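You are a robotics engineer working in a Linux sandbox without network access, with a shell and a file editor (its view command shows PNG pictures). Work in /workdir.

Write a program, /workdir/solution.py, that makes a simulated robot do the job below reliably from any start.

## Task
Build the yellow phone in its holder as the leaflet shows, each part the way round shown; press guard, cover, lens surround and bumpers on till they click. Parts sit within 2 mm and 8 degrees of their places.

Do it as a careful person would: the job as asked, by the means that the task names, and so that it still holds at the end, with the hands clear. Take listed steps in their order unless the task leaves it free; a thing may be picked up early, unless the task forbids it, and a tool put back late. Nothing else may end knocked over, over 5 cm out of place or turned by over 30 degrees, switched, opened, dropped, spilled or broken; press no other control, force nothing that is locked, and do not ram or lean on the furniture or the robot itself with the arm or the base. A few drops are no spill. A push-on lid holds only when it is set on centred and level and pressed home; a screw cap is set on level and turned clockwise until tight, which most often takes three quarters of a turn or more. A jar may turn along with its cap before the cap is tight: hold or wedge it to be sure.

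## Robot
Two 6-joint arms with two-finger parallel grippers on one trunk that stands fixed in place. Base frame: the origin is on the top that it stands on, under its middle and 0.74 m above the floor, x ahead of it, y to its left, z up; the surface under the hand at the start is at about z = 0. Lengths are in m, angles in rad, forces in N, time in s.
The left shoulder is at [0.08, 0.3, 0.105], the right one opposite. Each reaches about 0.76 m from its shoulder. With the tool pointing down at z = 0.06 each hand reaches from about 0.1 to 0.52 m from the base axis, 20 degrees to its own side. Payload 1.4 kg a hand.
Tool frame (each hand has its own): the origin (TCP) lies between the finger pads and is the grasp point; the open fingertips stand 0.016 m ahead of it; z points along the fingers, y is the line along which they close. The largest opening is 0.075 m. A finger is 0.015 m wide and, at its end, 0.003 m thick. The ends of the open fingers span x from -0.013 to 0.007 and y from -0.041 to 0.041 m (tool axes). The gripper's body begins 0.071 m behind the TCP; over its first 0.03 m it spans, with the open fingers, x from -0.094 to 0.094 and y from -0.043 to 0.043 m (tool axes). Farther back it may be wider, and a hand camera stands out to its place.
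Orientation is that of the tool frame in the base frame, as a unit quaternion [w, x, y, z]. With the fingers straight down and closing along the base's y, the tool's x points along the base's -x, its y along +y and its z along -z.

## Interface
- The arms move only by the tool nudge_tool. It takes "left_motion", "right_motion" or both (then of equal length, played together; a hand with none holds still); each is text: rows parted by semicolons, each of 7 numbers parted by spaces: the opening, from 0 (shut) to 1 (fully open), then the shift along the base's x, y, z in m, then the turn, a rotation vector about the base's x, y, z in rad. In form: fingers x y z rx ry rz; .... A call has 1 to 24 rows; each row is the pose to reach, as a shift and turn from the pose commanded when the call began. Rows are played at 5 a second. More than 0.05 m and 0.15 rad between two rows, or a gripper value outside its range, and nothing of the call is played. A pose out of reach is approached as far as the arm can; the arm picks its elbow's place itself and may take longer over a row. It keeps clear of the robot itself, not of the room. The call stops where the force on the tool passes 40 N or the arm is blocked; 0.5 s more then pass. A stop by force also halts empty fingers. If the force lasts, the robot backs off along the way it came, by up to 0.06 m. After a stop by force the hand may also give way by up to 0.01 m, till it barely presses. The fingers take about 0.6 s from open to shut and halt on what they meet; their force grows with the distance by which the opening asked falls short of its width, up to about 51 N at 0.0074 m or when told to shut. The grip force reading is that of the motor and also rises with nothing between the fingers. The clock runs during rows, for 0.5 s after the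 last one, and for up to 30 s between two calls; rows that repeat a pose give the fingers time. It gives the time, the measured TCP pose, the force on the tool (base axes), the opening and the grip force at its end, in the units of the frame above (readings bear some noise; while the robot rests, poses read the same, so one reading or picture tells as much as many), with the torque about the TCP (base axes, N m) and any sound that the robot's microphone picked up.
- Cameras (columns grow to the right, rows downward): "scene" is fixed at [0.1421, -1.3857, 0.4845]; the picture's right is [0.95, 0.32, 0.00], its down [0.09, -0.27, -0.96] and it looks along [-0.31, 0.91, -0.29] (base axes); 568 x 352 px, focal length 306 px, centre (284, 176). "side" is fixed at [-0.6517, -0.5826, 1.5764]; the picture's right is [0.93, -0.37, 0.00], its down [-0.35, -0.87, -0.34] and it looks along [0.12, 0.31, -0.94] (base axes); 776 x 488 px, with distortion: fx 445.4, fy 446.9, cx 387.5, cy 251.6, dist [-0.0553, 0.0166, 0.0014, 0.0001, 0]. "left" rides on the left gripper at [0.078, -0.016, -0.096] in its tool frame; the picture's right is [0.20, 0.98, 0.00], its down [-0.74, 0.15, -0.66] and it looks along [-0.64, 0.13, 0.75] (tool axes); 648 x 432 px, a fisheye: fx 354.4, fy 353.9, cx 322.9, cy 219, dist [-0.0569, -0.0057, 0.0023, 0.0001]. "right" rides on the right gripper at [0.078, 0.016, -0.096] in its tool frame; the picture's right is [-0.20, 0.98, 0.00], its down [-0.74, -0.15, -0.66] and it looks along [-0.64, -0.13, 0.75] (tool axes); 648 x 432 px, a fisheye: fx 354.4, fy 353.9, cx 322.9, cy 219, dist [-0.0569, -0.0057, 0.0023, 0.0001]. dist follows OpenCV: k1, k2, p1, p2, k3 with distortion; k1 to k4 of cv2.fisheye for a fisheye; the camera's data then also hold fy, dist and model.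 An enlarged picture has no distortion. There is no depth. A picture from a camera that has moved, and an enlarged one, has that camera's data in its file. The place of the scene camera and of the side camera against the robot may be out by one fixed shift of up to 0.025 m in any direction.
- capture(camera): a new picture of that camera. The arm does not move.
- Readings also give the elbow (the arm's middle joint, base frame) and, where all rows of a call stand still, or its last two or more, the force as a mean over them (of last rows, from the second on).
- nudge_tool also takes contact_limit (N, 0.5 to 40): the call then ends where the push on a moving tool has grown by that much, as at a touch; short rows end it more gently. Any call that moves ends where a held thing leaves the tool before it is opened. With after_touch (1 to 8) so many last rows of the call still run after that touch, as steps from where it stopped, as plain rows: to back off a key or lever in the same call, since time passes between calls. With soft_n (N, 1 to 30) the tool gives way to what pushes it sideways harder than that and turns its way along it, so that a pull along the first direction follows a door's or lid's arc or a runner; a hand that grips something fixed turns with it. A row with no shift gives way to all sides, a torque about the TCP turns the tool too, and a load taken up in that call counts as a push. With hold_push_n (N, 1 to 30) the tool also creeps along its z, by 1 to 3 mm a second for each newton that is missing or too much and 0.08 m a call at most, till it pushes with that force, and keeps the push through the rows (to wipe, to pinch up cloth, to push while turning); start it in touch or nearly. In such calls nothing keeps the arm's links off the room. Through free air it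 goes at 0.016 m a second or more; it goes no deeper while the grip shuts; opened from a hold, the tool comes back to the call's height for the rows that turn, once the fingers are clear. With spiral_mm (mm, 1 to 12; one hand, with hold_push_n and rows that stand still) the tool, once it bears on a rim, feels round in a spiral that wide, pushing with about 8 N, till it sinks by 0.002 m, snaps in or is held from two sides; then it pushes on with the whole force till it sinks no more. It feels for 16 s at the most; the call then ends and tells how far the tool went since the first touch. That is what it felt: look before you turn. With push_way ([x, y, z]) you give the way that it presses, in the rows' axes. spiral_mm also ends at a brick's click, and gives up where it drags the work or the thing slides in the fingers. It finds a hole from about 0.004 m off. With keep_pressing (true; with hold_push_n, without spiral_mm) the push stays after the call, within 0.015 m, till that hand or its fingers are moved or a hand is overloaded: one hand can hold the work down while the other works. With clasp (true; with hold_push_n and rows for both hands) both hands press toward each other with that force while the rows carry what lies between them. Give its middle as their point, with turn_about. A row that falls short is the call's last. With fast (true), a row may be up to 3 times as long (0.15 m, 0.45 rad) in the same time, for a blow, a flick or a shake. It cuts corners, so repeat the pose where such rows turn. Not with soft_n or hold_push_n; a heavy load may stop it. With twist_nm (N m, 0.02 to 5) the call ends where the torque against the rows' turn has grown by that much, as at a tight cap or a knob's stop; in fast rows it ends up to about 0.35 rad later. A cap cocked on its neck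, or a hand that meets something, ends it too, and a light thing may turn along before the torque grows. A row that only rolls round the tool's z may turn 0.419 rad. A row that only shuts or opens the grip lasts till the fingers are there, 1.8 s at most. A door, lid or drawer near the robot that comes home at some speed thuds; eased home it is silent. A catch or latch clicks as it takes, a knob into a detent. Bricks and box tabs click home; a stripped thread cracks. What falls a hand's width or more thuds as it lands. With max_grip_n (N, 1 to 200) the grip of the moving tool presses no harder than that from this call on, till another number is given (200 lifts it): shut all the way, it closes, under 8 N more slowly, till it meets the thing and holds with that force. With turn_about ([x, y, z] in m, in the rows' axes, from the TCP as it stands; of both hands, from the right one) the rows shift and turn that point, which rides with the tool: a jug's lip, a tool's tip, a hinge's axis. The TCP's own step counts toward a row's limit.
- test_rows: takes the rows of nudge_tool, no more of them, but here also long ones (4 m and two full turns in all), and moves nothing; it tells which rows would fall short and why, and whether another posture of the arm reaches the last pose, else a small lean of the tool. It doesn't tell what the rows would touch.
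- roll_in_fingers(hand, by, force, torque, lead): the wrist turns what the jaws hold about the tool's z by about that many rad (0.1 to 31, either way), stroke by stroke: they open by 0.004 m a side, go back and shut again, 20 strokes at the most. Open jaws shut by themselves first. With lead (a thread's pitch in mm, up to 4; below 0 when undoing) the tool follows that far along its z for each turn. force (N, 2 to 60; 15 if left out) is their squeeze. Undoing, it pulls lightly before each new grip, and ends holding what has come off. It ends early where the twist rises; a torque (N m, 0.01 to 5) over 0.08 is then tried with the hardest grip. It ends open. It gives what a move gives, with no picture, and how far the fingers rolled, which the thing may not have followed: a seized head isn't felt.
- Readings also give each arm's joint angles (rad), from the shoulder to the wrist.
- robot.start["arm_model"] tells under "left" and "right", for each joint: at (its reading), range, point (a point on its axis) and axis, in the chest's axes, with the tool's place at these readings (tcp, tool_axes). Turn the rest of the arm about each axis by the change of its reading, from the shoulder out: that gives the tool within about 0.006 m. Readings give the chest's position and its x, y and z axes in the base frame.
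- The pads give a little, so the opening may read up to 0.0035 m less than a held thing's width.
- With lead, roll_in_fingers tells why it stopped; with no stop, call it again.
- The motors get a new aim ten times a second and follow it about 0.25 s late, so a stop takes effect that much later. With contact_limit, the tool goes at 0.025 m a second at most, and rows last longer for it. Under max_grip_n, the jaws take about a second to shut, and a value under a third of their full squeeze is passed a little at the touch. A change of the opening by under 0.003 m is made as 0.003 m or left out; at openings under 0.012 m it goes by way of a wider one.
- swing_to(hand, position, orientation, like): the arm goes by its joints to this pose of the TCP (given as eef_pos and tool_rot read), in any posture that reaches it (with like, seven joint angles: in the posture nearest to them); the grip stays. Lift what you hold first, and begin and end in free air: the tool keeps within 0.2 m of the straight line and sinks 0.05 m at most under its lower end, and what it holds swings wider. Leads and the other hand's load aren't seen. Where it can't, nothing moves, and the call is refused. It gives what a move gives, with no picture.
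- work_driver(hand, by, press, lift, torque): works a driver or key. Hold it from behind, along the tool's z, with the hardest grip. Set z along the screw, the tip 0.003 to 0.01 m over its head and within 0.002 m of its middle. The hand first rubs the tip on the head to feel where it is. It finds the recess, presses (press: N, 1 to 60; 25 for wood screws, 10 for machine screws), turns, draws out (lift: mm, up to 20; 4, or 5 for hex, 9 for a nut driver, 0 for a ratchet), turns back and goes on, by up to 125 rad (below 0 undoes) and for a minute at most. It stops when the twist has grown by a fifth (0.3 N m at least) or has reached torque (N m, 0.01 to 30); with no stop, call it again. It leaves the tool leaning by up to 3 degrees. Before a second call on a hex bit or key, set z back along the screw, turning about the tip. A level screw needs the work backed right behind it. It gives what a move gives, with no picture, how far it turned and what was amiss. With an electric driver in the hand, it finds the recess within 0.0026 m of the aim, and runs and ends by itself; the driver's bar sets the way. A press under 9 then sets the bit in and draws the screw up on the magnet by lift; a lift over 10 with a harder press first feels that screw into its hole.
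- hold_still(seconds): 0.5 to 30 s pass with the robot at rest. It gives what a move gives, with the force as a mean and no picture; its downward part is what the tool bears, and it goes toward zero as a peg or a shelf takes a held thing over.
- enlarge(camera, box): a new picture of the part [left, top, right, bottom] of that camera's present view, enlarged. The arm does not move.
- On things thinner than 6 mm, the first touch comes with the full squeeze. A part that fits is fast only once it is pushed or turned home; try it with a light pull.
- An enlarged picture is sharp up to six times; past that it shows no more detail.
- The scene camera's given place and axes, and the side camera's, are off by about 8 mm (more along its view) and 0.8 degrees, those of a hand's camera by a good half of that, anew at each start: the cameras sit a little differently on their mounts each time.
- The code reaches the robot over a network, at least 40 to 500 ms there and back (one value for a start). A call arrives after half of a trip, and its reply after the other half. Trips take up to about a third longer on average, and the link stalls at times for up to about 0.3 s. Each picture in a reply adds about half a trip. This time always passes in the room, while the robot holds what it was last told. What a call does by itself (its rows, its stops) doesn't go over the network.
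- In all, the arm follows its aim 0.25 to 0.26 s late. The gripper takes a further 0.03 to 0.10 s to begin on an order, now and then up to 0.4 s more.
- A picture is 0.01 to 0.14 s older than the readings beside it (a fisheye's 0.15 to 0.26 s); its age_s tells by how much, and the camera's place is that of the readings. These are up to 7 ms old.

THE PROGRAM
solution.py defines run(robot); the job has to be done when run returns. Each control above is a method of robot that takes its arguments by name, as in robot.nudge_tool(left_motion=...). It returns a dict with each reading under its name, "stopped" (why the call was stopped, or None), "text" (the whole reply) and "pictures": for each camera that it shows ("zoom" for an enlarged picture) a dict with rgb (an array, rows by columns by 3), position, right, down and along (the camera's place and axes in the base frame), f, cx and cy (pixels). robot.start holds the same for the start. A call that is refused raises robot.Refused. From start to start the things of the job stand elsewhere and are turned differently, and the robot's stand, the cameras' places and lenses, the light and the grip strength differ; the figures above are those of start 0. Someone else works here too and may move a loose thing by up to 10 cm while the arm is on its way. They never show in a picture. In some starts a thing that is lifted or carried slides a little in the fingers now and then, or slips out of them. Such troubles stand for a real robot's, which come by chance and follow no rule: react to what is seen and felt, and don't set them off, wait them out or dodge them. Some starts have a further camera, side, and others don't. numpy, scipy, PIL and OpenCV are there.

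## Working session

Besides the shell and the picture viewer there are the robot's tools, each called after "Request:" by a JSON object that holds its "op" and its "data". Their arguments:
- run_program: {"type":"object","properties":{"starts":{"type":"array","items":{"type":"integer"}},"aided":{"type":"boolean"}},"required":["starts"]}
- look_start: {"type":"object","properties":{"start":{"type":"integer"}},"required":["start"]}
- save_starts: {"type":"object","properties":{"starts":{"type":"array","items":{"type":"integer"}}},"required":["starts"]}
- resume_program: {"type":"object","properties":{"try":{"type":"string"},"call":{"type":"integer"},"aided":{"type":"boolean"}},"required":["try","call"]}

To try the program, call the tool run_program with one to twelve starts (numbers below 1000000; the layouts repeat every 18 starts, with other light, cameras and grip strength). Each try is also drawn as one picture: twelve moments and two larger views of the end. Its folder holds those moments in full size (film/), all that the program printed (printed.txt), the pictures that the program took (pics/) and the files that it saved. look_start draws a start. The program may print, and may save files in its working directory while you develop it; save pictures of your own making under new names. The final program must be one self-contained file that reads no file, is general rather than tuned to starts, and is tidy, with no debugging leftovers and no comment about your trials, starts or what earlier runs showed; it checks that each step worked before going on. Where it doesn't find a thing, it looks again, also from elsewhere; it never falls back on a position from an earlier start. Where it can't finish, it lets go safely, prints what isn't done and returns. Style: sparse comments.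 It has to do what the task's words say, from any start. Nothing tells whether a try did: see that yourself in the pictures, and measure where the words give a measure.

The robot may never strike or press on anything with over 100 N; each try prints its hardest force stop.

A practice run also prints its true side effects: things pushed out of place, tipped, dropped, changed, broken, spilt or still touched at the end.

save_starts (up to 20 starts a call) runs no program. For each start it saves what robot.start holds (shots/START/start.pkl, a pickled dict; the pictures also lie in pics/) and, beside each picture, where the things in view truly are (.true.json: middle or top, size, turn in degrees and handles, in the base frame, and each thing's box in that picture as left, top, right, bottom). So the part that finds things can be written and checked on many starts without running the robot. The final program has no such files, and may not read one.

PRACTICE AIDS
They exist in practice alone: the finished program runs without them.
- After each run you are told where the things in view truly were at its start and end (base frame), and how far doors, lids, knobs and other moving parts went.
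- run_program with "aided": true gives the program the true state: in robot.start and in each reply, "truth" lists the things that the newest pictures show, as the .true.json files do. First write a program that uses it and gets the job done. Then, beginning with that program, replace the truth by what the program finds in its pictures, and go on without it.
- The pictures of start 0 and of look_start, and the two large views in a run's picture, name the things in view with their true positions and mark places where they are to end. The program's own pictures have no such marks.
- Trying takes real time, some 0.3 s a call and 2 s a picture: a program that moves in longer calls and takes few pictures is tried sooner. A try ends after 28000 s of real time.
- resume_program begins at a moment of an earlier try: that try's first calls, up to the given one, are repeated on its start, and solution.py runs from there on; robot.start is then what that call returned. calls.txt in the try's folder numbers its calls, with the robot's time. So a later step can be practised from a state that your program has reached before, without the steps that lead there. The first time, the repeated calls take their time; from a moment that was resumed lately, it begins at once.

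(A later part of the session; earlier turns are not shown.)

Request:
{"op": "run_program", "data": {"starts": [108,109,128,112,115,116,121,125,135,118]}}

```text
start 108: the program ran to its end; ended at 4006 s after 1925 calls; force stops 0; side effects: none; picture: runs/033_start108/film.png
truly, at the start (base frame, m): large camera module middle [0.479, 0.233, 0.013], turned 152.0 degrees; blue camera module middle [0.427, 0.002, 0.013], turned 84.0 degrees; selfie camera module middle [0.53, 0.277, 0.003], turned -36.0 degrees; red earpiece middle [0.319, 0.161, 0.012], turned 174.0 degrees; vibration motor middle [0.291, 0.067, 0.012], turned -114.0 degrees; black loudspeaker middle [0.534, -0.156, 0.013], turned -79.0 degrees; green port board middle [0.365, -0.18, 0.018], turned -90.0 degrees; green logic board middle [0.45, 0.125, 0.018], turned -90.0 degrees; orange-banded battery middle [0.432, -0.13, 0.013], turned 103.0 degrees; white board guard middle [0.45, 0.195, 0.018], turned -90.0 degrees; ribbed back cover middle [0.48, -0.01, 0.019], turned -90.0 degrees; silver lens surround middle [0.465, -0.225, 0.018], turned -90.0 degrees; orange corner bumper middle [0.257, -0.075, 0.012], turned 71.0 degrees; orange corner bumper middle [0.245, -0.223, 0.012], turned 120.0 degrees; orange corner bumper middle [0.238, -0.299, 0.003], turned -180.0 degrees; yellow polishing cloth middle [0.458, -0.439, 0.016], its own corners [[0.453, -0.442, 0.001], [0.412, -0.531, 0.002], [0.473, -0.547, 0.009], [0.538, -0.322, 0.003]], 36% lying open
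truly, at the end (base frame, m): blue camera module middle [0.361, 0.046, 0.017], turned 0.0 degrees; red earpiece middle [0.348, 0.046, 0.016], turned 90.0 degrees; vibration motor middle [0.351, -0.063, 0.016], turned -90.0 degrees; black loudspeaker middle [0.388, -0.063, 0.017], turned 90.0 degrees; green port board middle [0.37, -0.063, 0.015], turned -90.0 degrees; green logic board middle [0.37, 0.024, 0.015], turned -90.0 degrees; orange-banded battery middle [0.369, -0.021, 0.017], turned -90.0 degrees; white board guard middle [0.37, 0.024, 0.019], turned -90.0 degrees; ribbed back cover middle [0.415, 0.004, 0.022], turned -90.0 degrees; silver lens surround middle [0.465, -0.225, 0.018], turned -90.0 degrees; orange corner bumper middle [0.245, -0.223, 0.012], turned 120.0 degrees; orange corner bumper middle [0.238, -0.299, 0.003], turned -180.0 degrees; purple screen cloth middle [0.467, 0.458, 0.014], its own corners [[0.36, 0.502, 0.009], [0.376, 0.479, 0.001], [0.546, 0.434, 0.001], [0.541, 0.54, 0.001]], 36% lying open; yellow polishing cloth middle [0.458, -0.439, 0.016], its own corners [[0.453, -0.442, 0.001], [0.412, -0.531, 0.002], [0.473, -0.547, 0.009], [0.538, -0.322, 0.003]], 36% lying open; blue pressure bar middle [0.355, -0.473, -0.151], turned -90.0 degrees; blue pressure bar middle [0.355, -0.528, -0.151], turned -90.0 degrees
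cover: it slipped out of the fingers
Gave up: the cover is not in its place. Not built in: cover, lens surround, bumper, bumper, bumper, bumper

start 109: the program ran to its end; ended at 2985 s after 1547 calls; force stops 0; side effects: none; picture: runs/033_start109/film.png
truly, at the start (base frame, m): large camera module middle [0.4, 0.332, 0.004], turned -129.0 degrees; blue camera module middle [0.272, 0.146, 0.013], turned -177.0 degrees; selfie camera module middle [0.282, 0.287, 0.012], turned -56.0 degrees; black loudspeaker middle [0.28, -0.092, 0.013], turned 127.0 degrees; green port board middle [0.265, -0.13, 0.018], turned -90.0 degrees; green logic board middle [0.35, 0.175, 0.018], turned -90.0 degrees; orange-banded battery middle [0.405, -0.108, 0.013], turned 104.0 degrees; white board guard middle [0.35, 0.245, 0.018], turned -90.0 degrees; ribbed back cover middle [0.38, 0.04, 0.019], turned -90.0 degrees; silver lens surround middle [0.365, -0.175, 0.018], turned -90.0 degrees; yellow polishing cloth middle [0.358, -0.389, 0.016], its own corners [[0.353, -0.392, 0.001], [0.312, -0.481, 0.002], [0.373, -0.497, 0.009], [0.438, -0.272, 0.003]], 36% lying open; purple screen cloth middle [0.367, 0.508, 0.014], its own corners [[0.26, 0.552, 0.009], [0.276, 0.529, 0.001], [0.446, 0.484, 0.001], [0.441, 0.59, 0.001]], 36% lying open; blue pressure bar middle [0.385, -0.423, -0.151], turned -90.0 degrees; grey work board middle [0.32, -0.225, -0.156], turned -90.0 degrees; blue work board middle [0.28, 0.04, 0.009], turned -90.0 degrees; yellow phone frame middle [0.27, 0.04, 0.016], turned -90.0 degrees
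truly, at the end (base frame, m): blue camera module middle [0.261, 0.097, 0.017], turned -180.0 degrees; red earpiece middle [0.248, 0.098, 0.016], turned 90.0 degrees; vibration motor middle [0.251, -0.013, 0.016], turned -90.0 degrees; black loudspeaker middle [0.288, -0.013, 0.017], turned -90.0 degrees; green port board middle [0.27, -0.013, 0.015], turned -90.0 degrees; green logic board middle [0.27, 0.075, 0.015], turned -90.0 degrees; orange-banded battery middle [0.27, 0.03, 0.017], turned -90.0 degrees; white board guard middle [0.27, 0.075, 0.019], turned -89.0 degrees; ribbed back cover middle [0.27, 0.04, 0.024], turned -90.0 degrees; orange corner bumper middle [0.293, 0.1, 0.028], turned -64.0 degrees; orange corner bumper middle [0.109, -0.232, 0.003], turned 41.0 degrees; orange corner bumper middle [0.103, -0.168, 0.003], turned -94.0 degrees; orange corner bumper middle [0.246, 0.1, 0.028], turned -124.0 degrees; yellow polishing cloth middle [0.358, -0.389, 0.016], its own corners [[0.353, -0.392, 0.001], [0.312, -0.481, 0.002], [0.373, -0.497, 0.009], [0.438, -0.272, 0.003]], 36% lying open; purple screen cloth middle [0.367, 0.508, 0.014], its own corners [[0.26, 0.552, 0.009], [0.276, 0.529, 0.001], [0.446, 0.484, 0.001], [0.441, 0.59, 0.001]], 36% lying open; blue pressure bar middle [0.255, -0.423, -0.151], turned -90.0 degrees
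bumper: the right hand did not get to [-163. -274.   42.]
bumper: no way to take the bumper
bumper: no way to take the bumper
bumper: no way to take the bumper
bumper: no way to take the bumper
bumper: no way to take the bumper
bumper: the right hand did not get to [-163. -273.   42.]
bumper: the right hand did not get to [-163. -273.   42.]
bumper: the right hand did not get to [-163. -273.   42.]
bumper: the right hand did not get to [-162. -273.   42.]
bumper: no way to take the bumper
Gave up: the bumper is not in its place. Not built in: bumper, bumper

start 128: the program ran to its end; ended at 2637 s after 1208 calls; force stops 0; side effects: none; picture: runs/033_start128/film.png
truly, at the start (base frame, m): large camera module middle [0.538, 0.107, 0.013], turned -72.0 degrees; blue camera module middle [0.442, 0.282, 0.004], turned -109.0 degrees; selfie camera module middle [0.417, 0.133, 0.012], turned -47.0 degrees; black loudspeaker middle [0.365, -0.125, 0.013], turned -90.0 degrees; green port board middle [0.365, -0.18, 0.018], turned -90.0 degrees; green logic board middle [0.45, 0.125, 0.018], turned -90.0 degrees; orange-banded battery middle [0.445, -0.144, 0.013], turned 111.0 degrees; white board guard middle [0.45, 0.195, 0.018], turned -90.0 degrees; ribbed back cover middle [0.48, -0.01, 0.019], turned -90.0 degrees; silver lens surround middle [0.465, -0.225, 0.018], turned -90.0 degrees; orange corner bumper middle [0.329, 0.14, 0.012], turned 42.0 degrees; orange corner bumper middle [0.252, -0.298, 0.003], turned 143.0 degrees; orange corner bumper middle [0.288, -0.143, 0.012], turned 71.0 degrees; yellow polishing cloth middle [0.458, -0.439, 0.016], its own corners [[0.453, -0.442, 0.001], [0.412, -0.531, 0.002], [0.473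, -0.547, 0.009], [0.538, -0.322, 0.003]], 36% lying open; purple screen cloth middle [0.467, 0.458, 0.014], its own corners [[0.36, 0.502, 0.009], [0.376, 0.479, 0.001], [0.546, 0.434, 0.001], [0.541, 0.54, 0.001]], 36% lying open; grey work board middle [0.42, -0.275, -0.156], turned -90.0 degrees
truly, at the end (base frame, m): large camera module middle [0.378, 0.047, 0.017], turned 180.0 degrees; selfie camera module middle [0.394, 0.047, 0.016], turned -1.0 degrees; red earpiece middle [0.349, 0.048, 0.016], turned 89.0 degrees; vibration motor middle [0.351, -0.063, 0.016], turned -91.0 degrees; black loudspeaker middle [0.389, -0.063, 0.017], turned -90.0 degrees; green port board middle [0.37, -0.063, 0.015], turned -91.0 degrees; green logic board middle [0.371, 0.025, 0.015], turned -91.0 degrees; orange-banded battery middle [0.37, -0.02, 0.017], turned -91.0 degrees; white board guard middle [0.37, 0.024, 0.019], turned -90.0 degrees; ribbed back cover middle [0.37, -0.01, 0.024], turned -91.0 degrees; orange corner bumper middle [0.394, 0.05, 0.028], turned 136.0 degrees; orange corner bumper middle [0.393, -0.07, 0.028], turned -116.0 degrees; orange corner bumper middle [0.346, -0.07, 0.028], turned -165.0 degrees; orange corner bumper middle [0.347, 0.05, 0.028], turned -173.0 degrees; yellow polishing cloth middle [0.458, -0.439, 0.016], its own corners [[0.453, -0.442, 0.001], [0.412, -0.531, 0.002], [0.473, -0.547, 0.009], [0.538, -0.322, 0.003]], 36% lying open; purple screen cloth middle [0.467, 0.458, 0.014], its own corners [[0.36, 0.502, 0.009], [0.376, 0.479, 0.001], [0.546, 0.434, 0.001], [0.541, 0.54, 0.001]], 36% lying open

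start 112: the program ran to its end; ended at 1955 s after 819 calls; force stops 0; side effects: none; picture: runs/033_start112/film.png
truly, at the start (base frame, m): large camera module middle [0.449, 0.305, 0.004], turned -44.0 degrees; blue camera module middle [0.404, 0.347, 0.004], turned -132.0 degrees; selfie camera module middle [0.503, 0.114, 0.003], turned -163.0 degrees; red earpiece middle [0.275, 0.21, 0.012], turned -16.0 degrees; black loudspeaker middle [0.302, -0.083, 0.013], turned 175.0 degrees; green port board middle [0.315, -0.13, 0.018], turned -90.0 degrees; green logic board middle [0.4, 0.175, 0.018], turned -90.0 degrees; orange-banded battery middle [0.469, -0.08, 0.013], turned 163.0 degrees; white board guard middle [0.4, 0.245, 0.018], turned -90.0 degrees; ribbed back cover middle [0.43, 0.04, 0.019], turned -90.0 degrees; silver lens surround middle [0.415, -0.175, 0.018], turned -90.0 degrees; orange corner bumper middle [0.228, -0.094, 0.012], turned -47.0 degrees; yellow polishing cloth middle [0.408, -0.389, 0.016], its own corners [[0.403, -0.392, 0.001], [0.362, -0.481, 0.002], [0.423, -0.497, 0.009], [0.488, -0.272, 0.003]], 36% lying open; purple screen cloth middle [0.417, 0.508, 0.014], its own corners [[0.31, 0.552, 0.009], [0.326, 0.529, 0.001], [0.496, 0.484, 0.001], [0.491, 0.59, 0.001]], 36% lying open; yellow phone frame middle [0.32, 0.04, 0.016], turned -90.0 degrees; blue work board middle [0.33, 0.04, 0.009], turned -90.0 degrees
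truly, at the end (base frame, m): selfie camera module middle [0.343, 0.097, 0.016], turned 180.0 degrees; red earpiece middle [0.298, 0.097, 0.016], turned -90.0 degrees; vibration motor middle [0.302, -0.014, 0.016], turned 90.0 degrees; black loudspeaker middle [0.339, -0.014, 0.017], turned -90.0 degrees; green port board middle [0.32, -0.014, 0.015], turned -90.0 degrees; green logic board middle [0.321, 0.074, 0.015], turned -90.0 degrees; orange-banded battery middle [0.321, 0.029, 0.017], turned -90.0 degrees; white board guard middle [0.32, 0.074, 0.019], turned -89.0 degrees; ribbed back cover middle [0.32, 0.04, 0.024], turned -90.0 degrees; silver lens surround middle [0.24, -0.038, 0.011], turned -90.0 degrees; orange corner bumper middle [0.096, 0.02, 0.003], turned 23.0 degrees; orange corner bumper middle [0.146, -0.204, 0.003], turned -91.0 degrees; orange corner bumper middle [0.155, -0.232, 0.003], turned 123.0 degrees; orange corner bumper middle [0.228, -0.094, 0.012], turned -47.0 degrees; yellow polishing cloth middle [0.408, -0.389, 0.016], its own corners [[0.403, -0.392, 0.001], [0.362, -0.481, 0.002], [0.423, -0.497, 0.009], [0.488, -0.272, 0.003]], 36% lying open; purple screen cloth middle [0.417, 0.508, 0.014], its own corners [[0.31, 0.552, 0.009], [0.326, 0.529, 0.001], [0.496, 0.484, 0.001], [0.491, 0.59, 0.001]], 36% lying open
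battery: it slipped out of the fingers
Gave up: row 1 steps farther than a row can; nothing moved. Not built in: lens surround, bumper, bumper, bumper, bumper

start 115: the program ran to its end; ended at 1751 s after 1964 calls; force stops 0; side effects: none; picture: runs/033_start115/film.png
truly, at the start (base frame, m): large camera module middle [0.457, 0.186, 0.013], turned 172.0 degrees; selfie camera module middle [0.434, 0.091, 0.012], turned -7.0 degrees; vibration motor middle [0.291, 0.072, 0.012], turned -98.0 degrees; black loudspeaker middle [0.411, -0.102, 0.013], turned 129.0 degrees; green port board middle [0.365, -0.08, 0.018], turned -90.0 degrees; green logic board middle [0.45, 0.225, 0.018], turned -90.0 degrees; orange-banded battery middle [0.465, -0.05, 0.013], turned -90.0 degrees; white board guard middle [0.45, 0.295, 0.018], turned -90.0 degrees; ribbed back cover middle [0.48, 0.09, 0.019], turned -90.0 degrees; silver lens surround middle [0.465, -0.125, 0.018], turned -90.0 degrees; orange corner bumper middle [0.327, -0.071, 0.012], turned 14.0 degrees; orange corner bumper middle [0.311, -0.113, 0.012], turned -95.0 degrees; orange corner bumper middle [0.312, -0.24, 0.003], turned -75.0 degrees; yellow polishing cloth middle [0.458, -0.339, 0.016], its own corners [[0.453, -0.342, 0.001], [0.412, -0.431, 0.002], [0.473, -0.447, 0.009], [0.538, -0.222, 0.003]], 36% lying open; yellow phone frame middle [0.37, 0.09, 0.016], turned -90.0 degrees; blue work board middle [0.38, 0.09, 0.009], turned -90.0 degrees
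truly, at the end (base frame, m): large camera module middle [0.457, 0.186, 0.013], turned 172.0 degrees; blue camera module middle [0.507, 0.209, 0.013], turned 171.0 degrees; selfie camera module middle [0.434, 0.091, 0.012], turned -7.0 degrees; red earpiece middle [0.23, 0.171, 0.012], turned 143.0 degrees; vibration motor middle [0.291, 0.072, 0.012], turned -98.0 degrees; black loudspeaker middle [0.411, -0.102, 0.013], turned 129.0 degrees; green port board middle [0.365, -0.08, 0.018], turned -90.0 degrees; green logic board middle [0.45, 0.225, 0.018], turned -90.0 degrees; orange-banded battery middle [0.465, -0.05, 0.013], turned -90.0 degrees; white board guard middle [0.45, 0.295, 0.018], turned -90.0 degrees; ribbed back cover middle [0.48, 0.09, 0.019], turned -90.0 degrees; silver lens surround middle [0.465, -0.125, 0.018], turned -90.0 degrees; orange corner bumper middle [0.327, -0.071, 0.012], turned 14.0 degrees; orange corner bumper middle [0.311, -0.113, 0.012], turned -95.0 degrees; orange corner bumper middle [0.312, -0.24, 0.003], turned -75.0 degrees; yellow polishing cloth middle [0.458, -0.339, 0.016], its own corners [[0.453, -0.342, 0.001], [0.412, -0.431, 0.002], [0.473, -0.447, 0.009], [0.538, -0.222, 0.003]], 36% lying open
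logic board: the right hand did not get to [-189. -496.  150.]
logic board: the right hand did not get to [-189. -496.  150.]
logic board: the right hand did not get to [-189. -496.  150.]
logic board: the right hand did not get to [-189. -496.  150.]
logic board: the right hand did not get to [-189. -496.  150.]
logic board: the right hand did not get to [-189. -496.  150.]
logic board: the right hand did not get to [-189. -496.  150.]
logic board: the right hand did not get to [-189. -496.  150.]
logic board: the right hand did not get to [-189. -496.  150.]
logic board: the right hand did not get to [-189. -496.  150.]
logic board: the right hand did not get to [-189. -496.  150.]
logic board: the right hand did not get to [-189. -496.  150.]
logic board: the right hand did not get to [-189. -496.  150.]
logic board: the right hand did not get to [-189. -496.  150.]
logic board: the right hand did not get to [-189. -496.  150.]
logic board: the right hand did not get to [-189. -496.  150.]
Gave up: the logic board is not in its place. Not built in: logic board, blue camera, large camera, earpiece, selfie camera, port board, loudspeaker, vibration motor, guard, battery, cover, lens surround, bumper, bumper, bumper, bumper
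the right hand did not get to [-189. -496.  150.]

start 116: the program ran to its end; ended at 2144 s after 990 calls; force stops 0; side effects: none; picture: runs/033_start116/film.png
truly, at the start (base frame, m): blue camera module middle [0.506, 0.265, 0.004], turned -30.0 degrees; selfie camera module middle [0.425, 0.324, 0.012], turned -121.0 degrees; black loudspeaker middle [0.315, -0.025, 0.013], turned -90.0 degrees; green port board middle [0.315, -0.08, 0.018], turned -90.0 degrees; green logic board middle [0.4, 0.225, 0.018], turned -90.0 degrees; orange-banded battery middle [0.375, -0.034, 0.013], turned 10.0 degrees; white board guard middle [0.4, 0.295, 0.018], turned -90.0 degrees; ribbed back cover middle [0.43, 0.09, 0.019], turned -90.0 degrees; silver lens surround middle [0.415, -0.125, 0.018], turned -90.0 degrees; yellow polishing cloth middle [0.408, -0.339, 0.016], its own corners [[0.403, -0.342, 0.001], [0.362, -0.431, 0.002], [0.423, -0.447, 0.009], [0.488, -0.222, 0.003]], 36% lying open; yellow phone frame middle [0.32, 0.09, 0.016], turned -90.0 degrees; blue work board middle [0.33, 0.09, 0.009], turned -90.0 degrees; purple screen cloth middle [0.417, 0.558, 0.014], its own corners [[0.31, 0.602, 0.009], [0.326, 0.579, 0.001], [0.496, 0.534, 0.001], [0.491, 0.64, 0.001]], 36% lying open; phone building leaflet middle [0.625, 0.09, 0.133], turned -90.0 degrees; yellow sealing lid middle [0.4, 0.33, -0.317], turned -90.0 degrees; new white battery middle [0.31, 0.33, -0.316], turned -90.0 degrees
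truly, at the end (base frame, m): large camera module middle [0.327, 0.147, 0.017], turned 91.0 degrees; blue camera module middle [0.311, 0.147, 0.017], turned -180.0 degrees; red earpiece middle [0.297, 0.146, 0.016], turned 91.0 degrees; vibration motor middle [0.302, 0.036, 0.016], turned 91.0 degrees; black loudspeaker middle [0.34, 0.037, 0.017], turned -89.0 degrees; green port board middle [0.321, 0.036, 0.015], turned -89.0 degrees; green logic board middle [0.319, 0.124, 0.015], turned -89.0 degrees; orange-banded battery middle [0.32, 0.079, 0.017], turned -89.0 degrees; white board guard middle [0.32, 0.124, 0.019], turned -88.0 degrees; ribbed back cover middle [0.32, 0.09, 0.024], turned -89.0 degrees; orange corner bumper middle [0.343, 0.15, 0.028], turned -82.0 degrees; orange corner bumper middle [0.297, 0.03, 0.028], turned 104.0 degrees; orange corner bumper middle [0.344, 0.03, 0.028], turned 78.0 degrees; yellow polishing cloth middle [0.408, -0.339, 0.016], its own corners [[0.403, -0.342, 0.001], [0.362, -0.431, 0.002], [0.423, -0.447, 0.009], [0.488, -0.222, 0.003]], 36% lying open; purple screen cloth middle [0.417, 0.558, 0.014], its own corners [[0.31, 0.602, 0.009], [0.326, 0.579, 0.001], [0.496, 0.534, 0.001], [0.491, 0.64, 0.001]], 36% lying open; yellow phone frame middle [0.32, 0.09, 0.016], turned -89.0 degrees
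selfie camera: it slipped out of the fingers
loudspeaker: it slipped out of the fingers

start 121: the program ran to its end; ended at 2773 s after 1339 calls; force stops 0; side effects: none; picture: runs/033_start121/film.png
truly, at the start (base frame, m): large camera module middle [0.533, 0.196, 0.013], turned 60.0 degrees; blue camera module middle [0.434, 0.253, 0.004], turned -37.0 degrees; selfie camera module middle [0.443, 0.043, 0.012], turned 94.0 degrees; vibration motor middle [0.285, -0.079, 0.012], turned 41.0 degrees; black loudspeaker middle [0.404, -0.178, 0.013], turned -65.0 degrees; green port board middle [0.365, -0.18, 0.018], turned -90.0 degrees; green logic board middle [0.45, 0.125, 0.018], turned -90.0 degrees; orange-banded battery middle [0.465, -0.15, 0.013], turned -90.0 degrees; white board guard middle [0.45, 0.195, 0.018], turned -90.0 degrees; ribbed back cover middle [0.48, -0.01, 0.019], turned -90.0 degrees; silver lens surround middle [0.465, -0.225, 0.018], turned -90.0 degrees; orange corner bumper middle [0.275, -0.123, 0.012], turned -176.0 degrees; orange corner bumper middle [0.318, -0.205, 0.012], turned -32.0 degrees; orange corner bumper middle [0.271, -0.248, 0.012], turned 92.0 degrees; yellow polishing cloth middle [0.458, -0.439, 0.016], its own corners [[0.453, -0.442, 0.001], [0.412, -0.531, 0.002], [0.473, -0.547, 0.009], [0.538, -0.322, 0.003]], 36% lying open; purple screen cloth middle [0.467, 0.458, 0.014], its own corners [[0.36, 0.502, 0.009], [0.376, 0.479, 0.001], [0.546, 0.434, 0.001], [0.541, 0.54, 0.001]], 36% lying open
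truly, at the end (base frame, m): selfie camera module middle [0.393, 0.047, 0.016], turned 90.0 degrees; red earpiece middle [0.349, 0.048, 0.016], turned 90.0 degrees; vibration motor middle [0.351, -0.063, 0.016], turned 88.0 degrees; black loudspeaker middle [0.389, -0.063, 0.017], turned -90.0 degrees; green port board middle [0.37, -0.063, 0.015], turned -91.0 degrees; green logic board middle [0.371, 0.025, 0.015], turned -90.0 degrees; orange-banded battery middle [0.371, -0.02, 0.017], turned -90.0 degrees; white board guard middle [0.37, 0.025, 0.019], turned -90.0 degrees; ribbed back cover middle [0.37, -0.01, 0.024], turned -90.0 degrees; orange corner bumper middle [0.394, 0.05, 0.028], turned 21.0 degrees; orange corner bumper middle [0.347, 0.05, 0.028], turned 173.0 degrees; orange corner bumper middle [0.393, -0.07, 0.028], turned 161.0 degrees; orange corner bumper middle [0.346, -0.07, 0.028], turned 28.0 degrees; yellow polishing cloth middle [0.458, -0.439, 0.016], its own corners [[0.453, -0.442, 0.001], [0.412, -0.531, 0.002], [0.473, -0.547, 0.009], [0.538, -0.322, 0.003]], 36% lying open; purple screen cloth middle [0.467, 0.458, 0.014], its own corners [[0.36, 0.502, 0.009], [0.376, 0.479, 0.001], [0.546, 0.434, 0.001], [0.541, 0.54, 0.001]], 36% lying open; blue pressure bar middle [0.355, -0.473, -0.151], turned -90.0 degrees
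bumper: the right hand did not get to [-159. -156.   23.]
bumper: the left hand did not get to [-159. -156.    4.]
bumper: the right hand did not get to [-158. -155.   42.]
bumper: the bumper is not as it was
bumper: the left hand did not get to [-158. -155.   24.]
bumper: the bumper is not as it was
bumper: the bumper is not as it was

start 125: the program ran to its end; ended at 2489 s after 1334 calls; force stops 0; side effects: none; picture: runs/033_start125/film.png
truly, at the start (base frame, m): large camera module middle [0.503, 0.192, 0.013], turned 60.0 degrees; blue camera module middle [0.454, 0.369, 0.004], turned -12.0 degrees; selfie camera module middle [0.514, 0.32, 0.012], turned -2.0 degrees; black loudspeaker middle [0.414, -0.091, 0.013], turned 29.0 degrees; green port board middle [0.365, -0.08, 0.018], turned -90.0 degrees; green logic board middle [0.45, 0.225, 0.018], turned -90.0 degrees; orange-banded battery middle [0.504, -0.061, 0.013], turned -95.0 degrees; white board guard middle [0.45, 0.295, 0.018], turned -90.0 degrees; ribbed back cover middle [0.48, 0.09, 0.019], turned -90.0 degrees; silver lens surround middle [0.465, -0.125, 0.018], turned -90.0 degrees; orange corner bumper middle [0.255, -0.175, 0.003], turned -14.0 degrees; yellow polishing cloth middle [0.458, -0.339, 0.016], its own corners [[0.453, -0.342, 0.001], [0.412, -0.431, 0.002], [0.473, -0.447, 0.009], [0.538, -0.222, 0.003]], 36% lying open; yellow phone frame middle [0.37, 0.09, 0.016], turned -90.0 degrees; blue work board middle [0.38, 0.09, 0.009], turned -90.0 degrees; purple screen cloth middle [0.467, 0.558, 0.014], its own corners [[0.36, 0.602, 0.009], [0.376, 0.579, 0.001], [0.546, 0.534, 0.001], [0.541, 0.64, 0.001]], 36% lying open; grey work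 board middle [0.42, -0.175, -0.156], turned -90.0 degrees
truly, at the end (base frame, m): large camera module middle [0.377, 0.147, 0.017], turned 90.0 degrees; red earpiece middle [0.348, 0.146, 0.016], turned 90.0 degrees; vibration motor middle [0.188, 0.231, 0.003], turned -146.0 degrees; black loudspeaker middle [0.39, 0.035, 0.017], turned 90.0 degrees; green port board middle [0.37, 0.035, 0.015], turned -90.0 degrees; green logic board middle [0.37, 0.124, 0.015], turned -90.0 degrees; orange-banded battery middle [0.504, -0.061, 0.013], turned -95.0 degrees; white board guard middle [0.45, 0.295, 0.018], turned -90.0 degrees; ribbed back cover middle [0.48, 0.09, 0.019], turned -90.0 degrees; silver lens surround middle [0.465, -0.125, 0.018], turned -90.0 degrees; orange corner bumper middle [0.206, 0.173, 0.003], turned 122.0 degrees; orange corner bumper middle [0.255, -0.175, 0.003], turned -14.0 degrees; orange corner bumper middle [0.189, -0.214, 0.003], turned -94.0 degrees; purple screen cloth middle [0.467, 0.558, 0.014], its own corners [[0.36, 0.602, 0.009], [0.376, 0.579, 0.001], [0.546, 0.534, 0.001], [0.541, 0.64, 0.001]], 36% lying open; yellow polishing cloth middle [0.458, -0.339, 0.016], its own corners [[0.453, -0.342, 0.001], [0.412, -0.431, 0.002], [0.473, -0.447, 0.009], [0.538, -0.222, 0.003]], 36% lying open; yellow phone frame middle [0.37, 0.09, 0.016], turned -90.0 degrees
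selfie camera: it slipped out of the fingers
selfie camera: it slipped out of the fingers
Gave up: the vibration motor is not in its place. Not built in: vibration motor, guard, battery, cover, lens surround, bumper, bumper, bumper, bumper

start 135: the program ran to its end; ended at 2968 s after 1342 calls; force stops 0; side effects: none; picture: runs/033_start135/film.png
truly, at the start (base frame, m): large camera module middle [0.391, 0.186, 0.013], turned -47.0 degrees; blue camera module middle [0.38, 0.234, 0.004], turned -143.0 degrees; red earpiece middle [0.282, 0.119, 0.012], turned -119.0 degrees; black loudspeaker middle [0.356, -0.163, 0.013], turned 37.0 degrees; green port board middle [0.365, -0.23, 0.018], turned -90.0 degrees; green logic board middle [0.45, 0.075, 0.018], turned -90.0 degrees; orange-banded battery middle [0.489, -0.201, 0.013], turned -131.0 degrees; white board guard middle [0.45, 0.145, 0.018], turned -90.0 degrees; ribbed back cover middle [0.48, -0.06, 0.019], turned -90.0 degrees; silver lens surround middle [0.465, -0.275, 0.018], turned -90.0 degrees; orange corner bumper middle [0.27, -0.349, 0.003], turned 11.0 degrees; orange corner bumper middle [0.263, -0.304, 0.012], turned -22.0 degrees; purple screen cloth middle [0.467, 0.408, 0.014], its own corners [[0.36, 0.452, 0.009], [0.376, 0.429, 0.001], [0.546, 0.384, 0.001], [0.541, 0.49, 0.001]], 36% lying open; yellow polishing cloth middle [0.458, -0.489, 0.016], its own corners [[0.453, -0.492, 0.001], [0.412, -0.581, 0.002], [0.473, -0.597, 0.009], [0.538, -0.372, 0.003]], 36% lying open; yellow phone frame middle [0.37, -0.06, 0.016], turned -90.0 degrees; blue work board middle [0.38, -0.06, 0.009], turned -90.0 degrees
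truly, at the end (base frame, m): large camera module middle [0.377, -0.003, 0.017], turned -89.0 degrees; red earpiece middle [0.347, -0.004, 0.016], turned 91.0 degrees; vibration motor middle [0.352, -0.114, 0.016], turned -89.0 degrees; black loudspeaker middle [0.39, -0.113, 0.017], turned 91.0 degrees; green port board middle [0.371, -0.113, 0.015], turned -90.0 degrees; green logic board middle [0.37, -0.025, 0.015], turned -89.0 degrees; orange-banded battery middle [0.371, -0.07, 0.017], turned -89.0 degrees; white board guard middle [0.37, -0.026, 0.019], turned -88.0 degrees; ribbed back cover middle [0.37, -0.06, 0.024], turned -90.0 degrees; silver lens surround middle [0.37, -0.003, 0.027], turned -90.0 degrees; orange corner bumper middle [0.347, -0.12, 0.028], turned 43.0 degrees; orange corner bumper middle [0.394, -0.12, 0.028], turned 139.0 degrees; orange corner bumper middle [0.393, 0.0, 0.028], turned 157.0 degrees; purple screen cloth middle [0.467, 0.408, 0.014], its own corners [[0.36, 0.452, 0.009], [0.376, 0.429, 0.001], [0.546, 0.384, 0.001], [0.541, 0.49, 0.001]], 36% lying open; yellow polishing cloth middle [0.458, -0.489, 0.016], its own corners [[0.453, -0.492, 0.001], [0.412, -0.581, 0.002], [0.473, -0.597, 0.009], [0.538, -0.372, 0.003]], 36% lying open; blue pressure bar middle [0.355, -0.578, -0.151], turned -90.0 degrees
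battery: it slipped out of the fingers
bumper: the bumper is not as it was
bumper: the bumper is not as it was
bumper: the right hand did not get to [-217. -231.    4.]
bumper: the right hand did not get to [-191. -258.    2.]

start 118: the program ran to its end; ended at 2730 s after 1379 calls; force stops 0; side effects: none; picture: runs/033_start118/film.png
truly, at the start (base frame, m): large camera module middle [0.279, 0.188, 0.013], turned -92.0 degrees; blue camera module middle [0.433, -0.064, 0.013], turned 161.0 degrees; selfie camera module middle [0.392, 0.094, 0.012], turned 5.0 degrees; black loudspeaker middle [0.434, -0.261, 0.013], turned -75.0 degrees; green port board middle [0.265, -0.23, 0.018], turned -90.0 degrees; green logic board middle [0.35, 0.075, 0.018], turned -90.0 degrees; orange-banded battery middle [0.425, -0.182, 0.013], turned -101.0 degrees; white board guard middle [0.35, 0.145, 0.018], turned -90.0 degrees; ribbed back cover middle [0.38, -0.06, 0.019], turned -90.0 degrees; silver lens surround middle [0.365, -0.275, 0.018], turned -90.0 degrees; purple screen cloth middle [0.367, 0.408, 0.014], its own corners [[0.26, 0.452, 0.009], [0.276, 0.429, 0.001], [0.446, 0.384, 0.001], [0.441, 0.49, 0.001]], 36% lying open; yellow polishing cloth middle [0.358, -0.489, 0.016], its own corners [[0.353, -0.492, 0.001], [0.312, -0.581, 0.002], [0.373, -0.597, 0.009], [0.438, -0.372, 0.003]], 36% lying open; blue work board middle [0.28, -0.06, 0.009], turned -90.0 degrees; yellow phone frame middle [0.27, -0.06, 0.016], turned -90.0 degrees; grey work board middle [0.32, -0.325, -0.156], turned -90.0 degrees; phone building leaflet middle [0.575, -0.06, 0.133], turned -90.0 degrees
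truly, at the end (base frame, m): blue camera module middle [0.261, -0.004, 0.017], turned -180.0 degrees; red earpiece middle [0.248, -0.003, 0.016], turned -90.0 degrees; vibration motor middle [0.15, 0.138, 0.012], turned 47.0 degrees; black loudspeaker middle [0.29, -0.113, 0.017], turned 90.0 degrees; green logic board middle [0.271, -0.026, 0.015], turned -90.0 degrees; orange-banded battery middle [0.425, -0.182, 0.013], turned -101.0 degrees; white board guard middle [0.35, 0.145, 0.018], turned -90.0 degrees; ribbed back cover middle [0.38, -0.06, 0.019], turned -90.0 degrees; silver lens surround middle [0.365, -0.275, 0.018], turned -90.0 degrees; orange corner bumper middle [0.136, 0.061, 0.012], turned 110.0 degrees; orange corner bumper middle [0.144, -0.273, 0.012], turned 84.0 degrees; orange corner bumper middle [0.135, -0.188, 0.012], turned 60.0 degrees; orange corner bumper middle [0.154, -0.24, 0.012], turned 144.0 degrees; yellow polishing cloth middle [0.358, -0.489, 0.016], its own corners [[0.353, -0.492, 0.001], [0.312, -0.581, 0.002], [0.373, -0.597, 0.009], [0.438, -0.372, 0.003]], 36% lying open; purple screen cloth middle [0.367, 0.408, 0.014], its own corners [[0.26, 0.452, 0.009], [0.276, 0.429, 0.001], [0.446, 0.384, 0.001], [0.441, 0.49, 0.001]], 36% lying open; blue pressure bar middle [0.255, -0.523, -0.151], turned -90.0 degrees
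loudspeaker: it slipped out of the fingers
Gave up: the loudspeaker is not in its place. Not built in: loudspeaker, vibration motor, guard, battery, cover, lens surround, bumper, bumper, bumper, bumper
```

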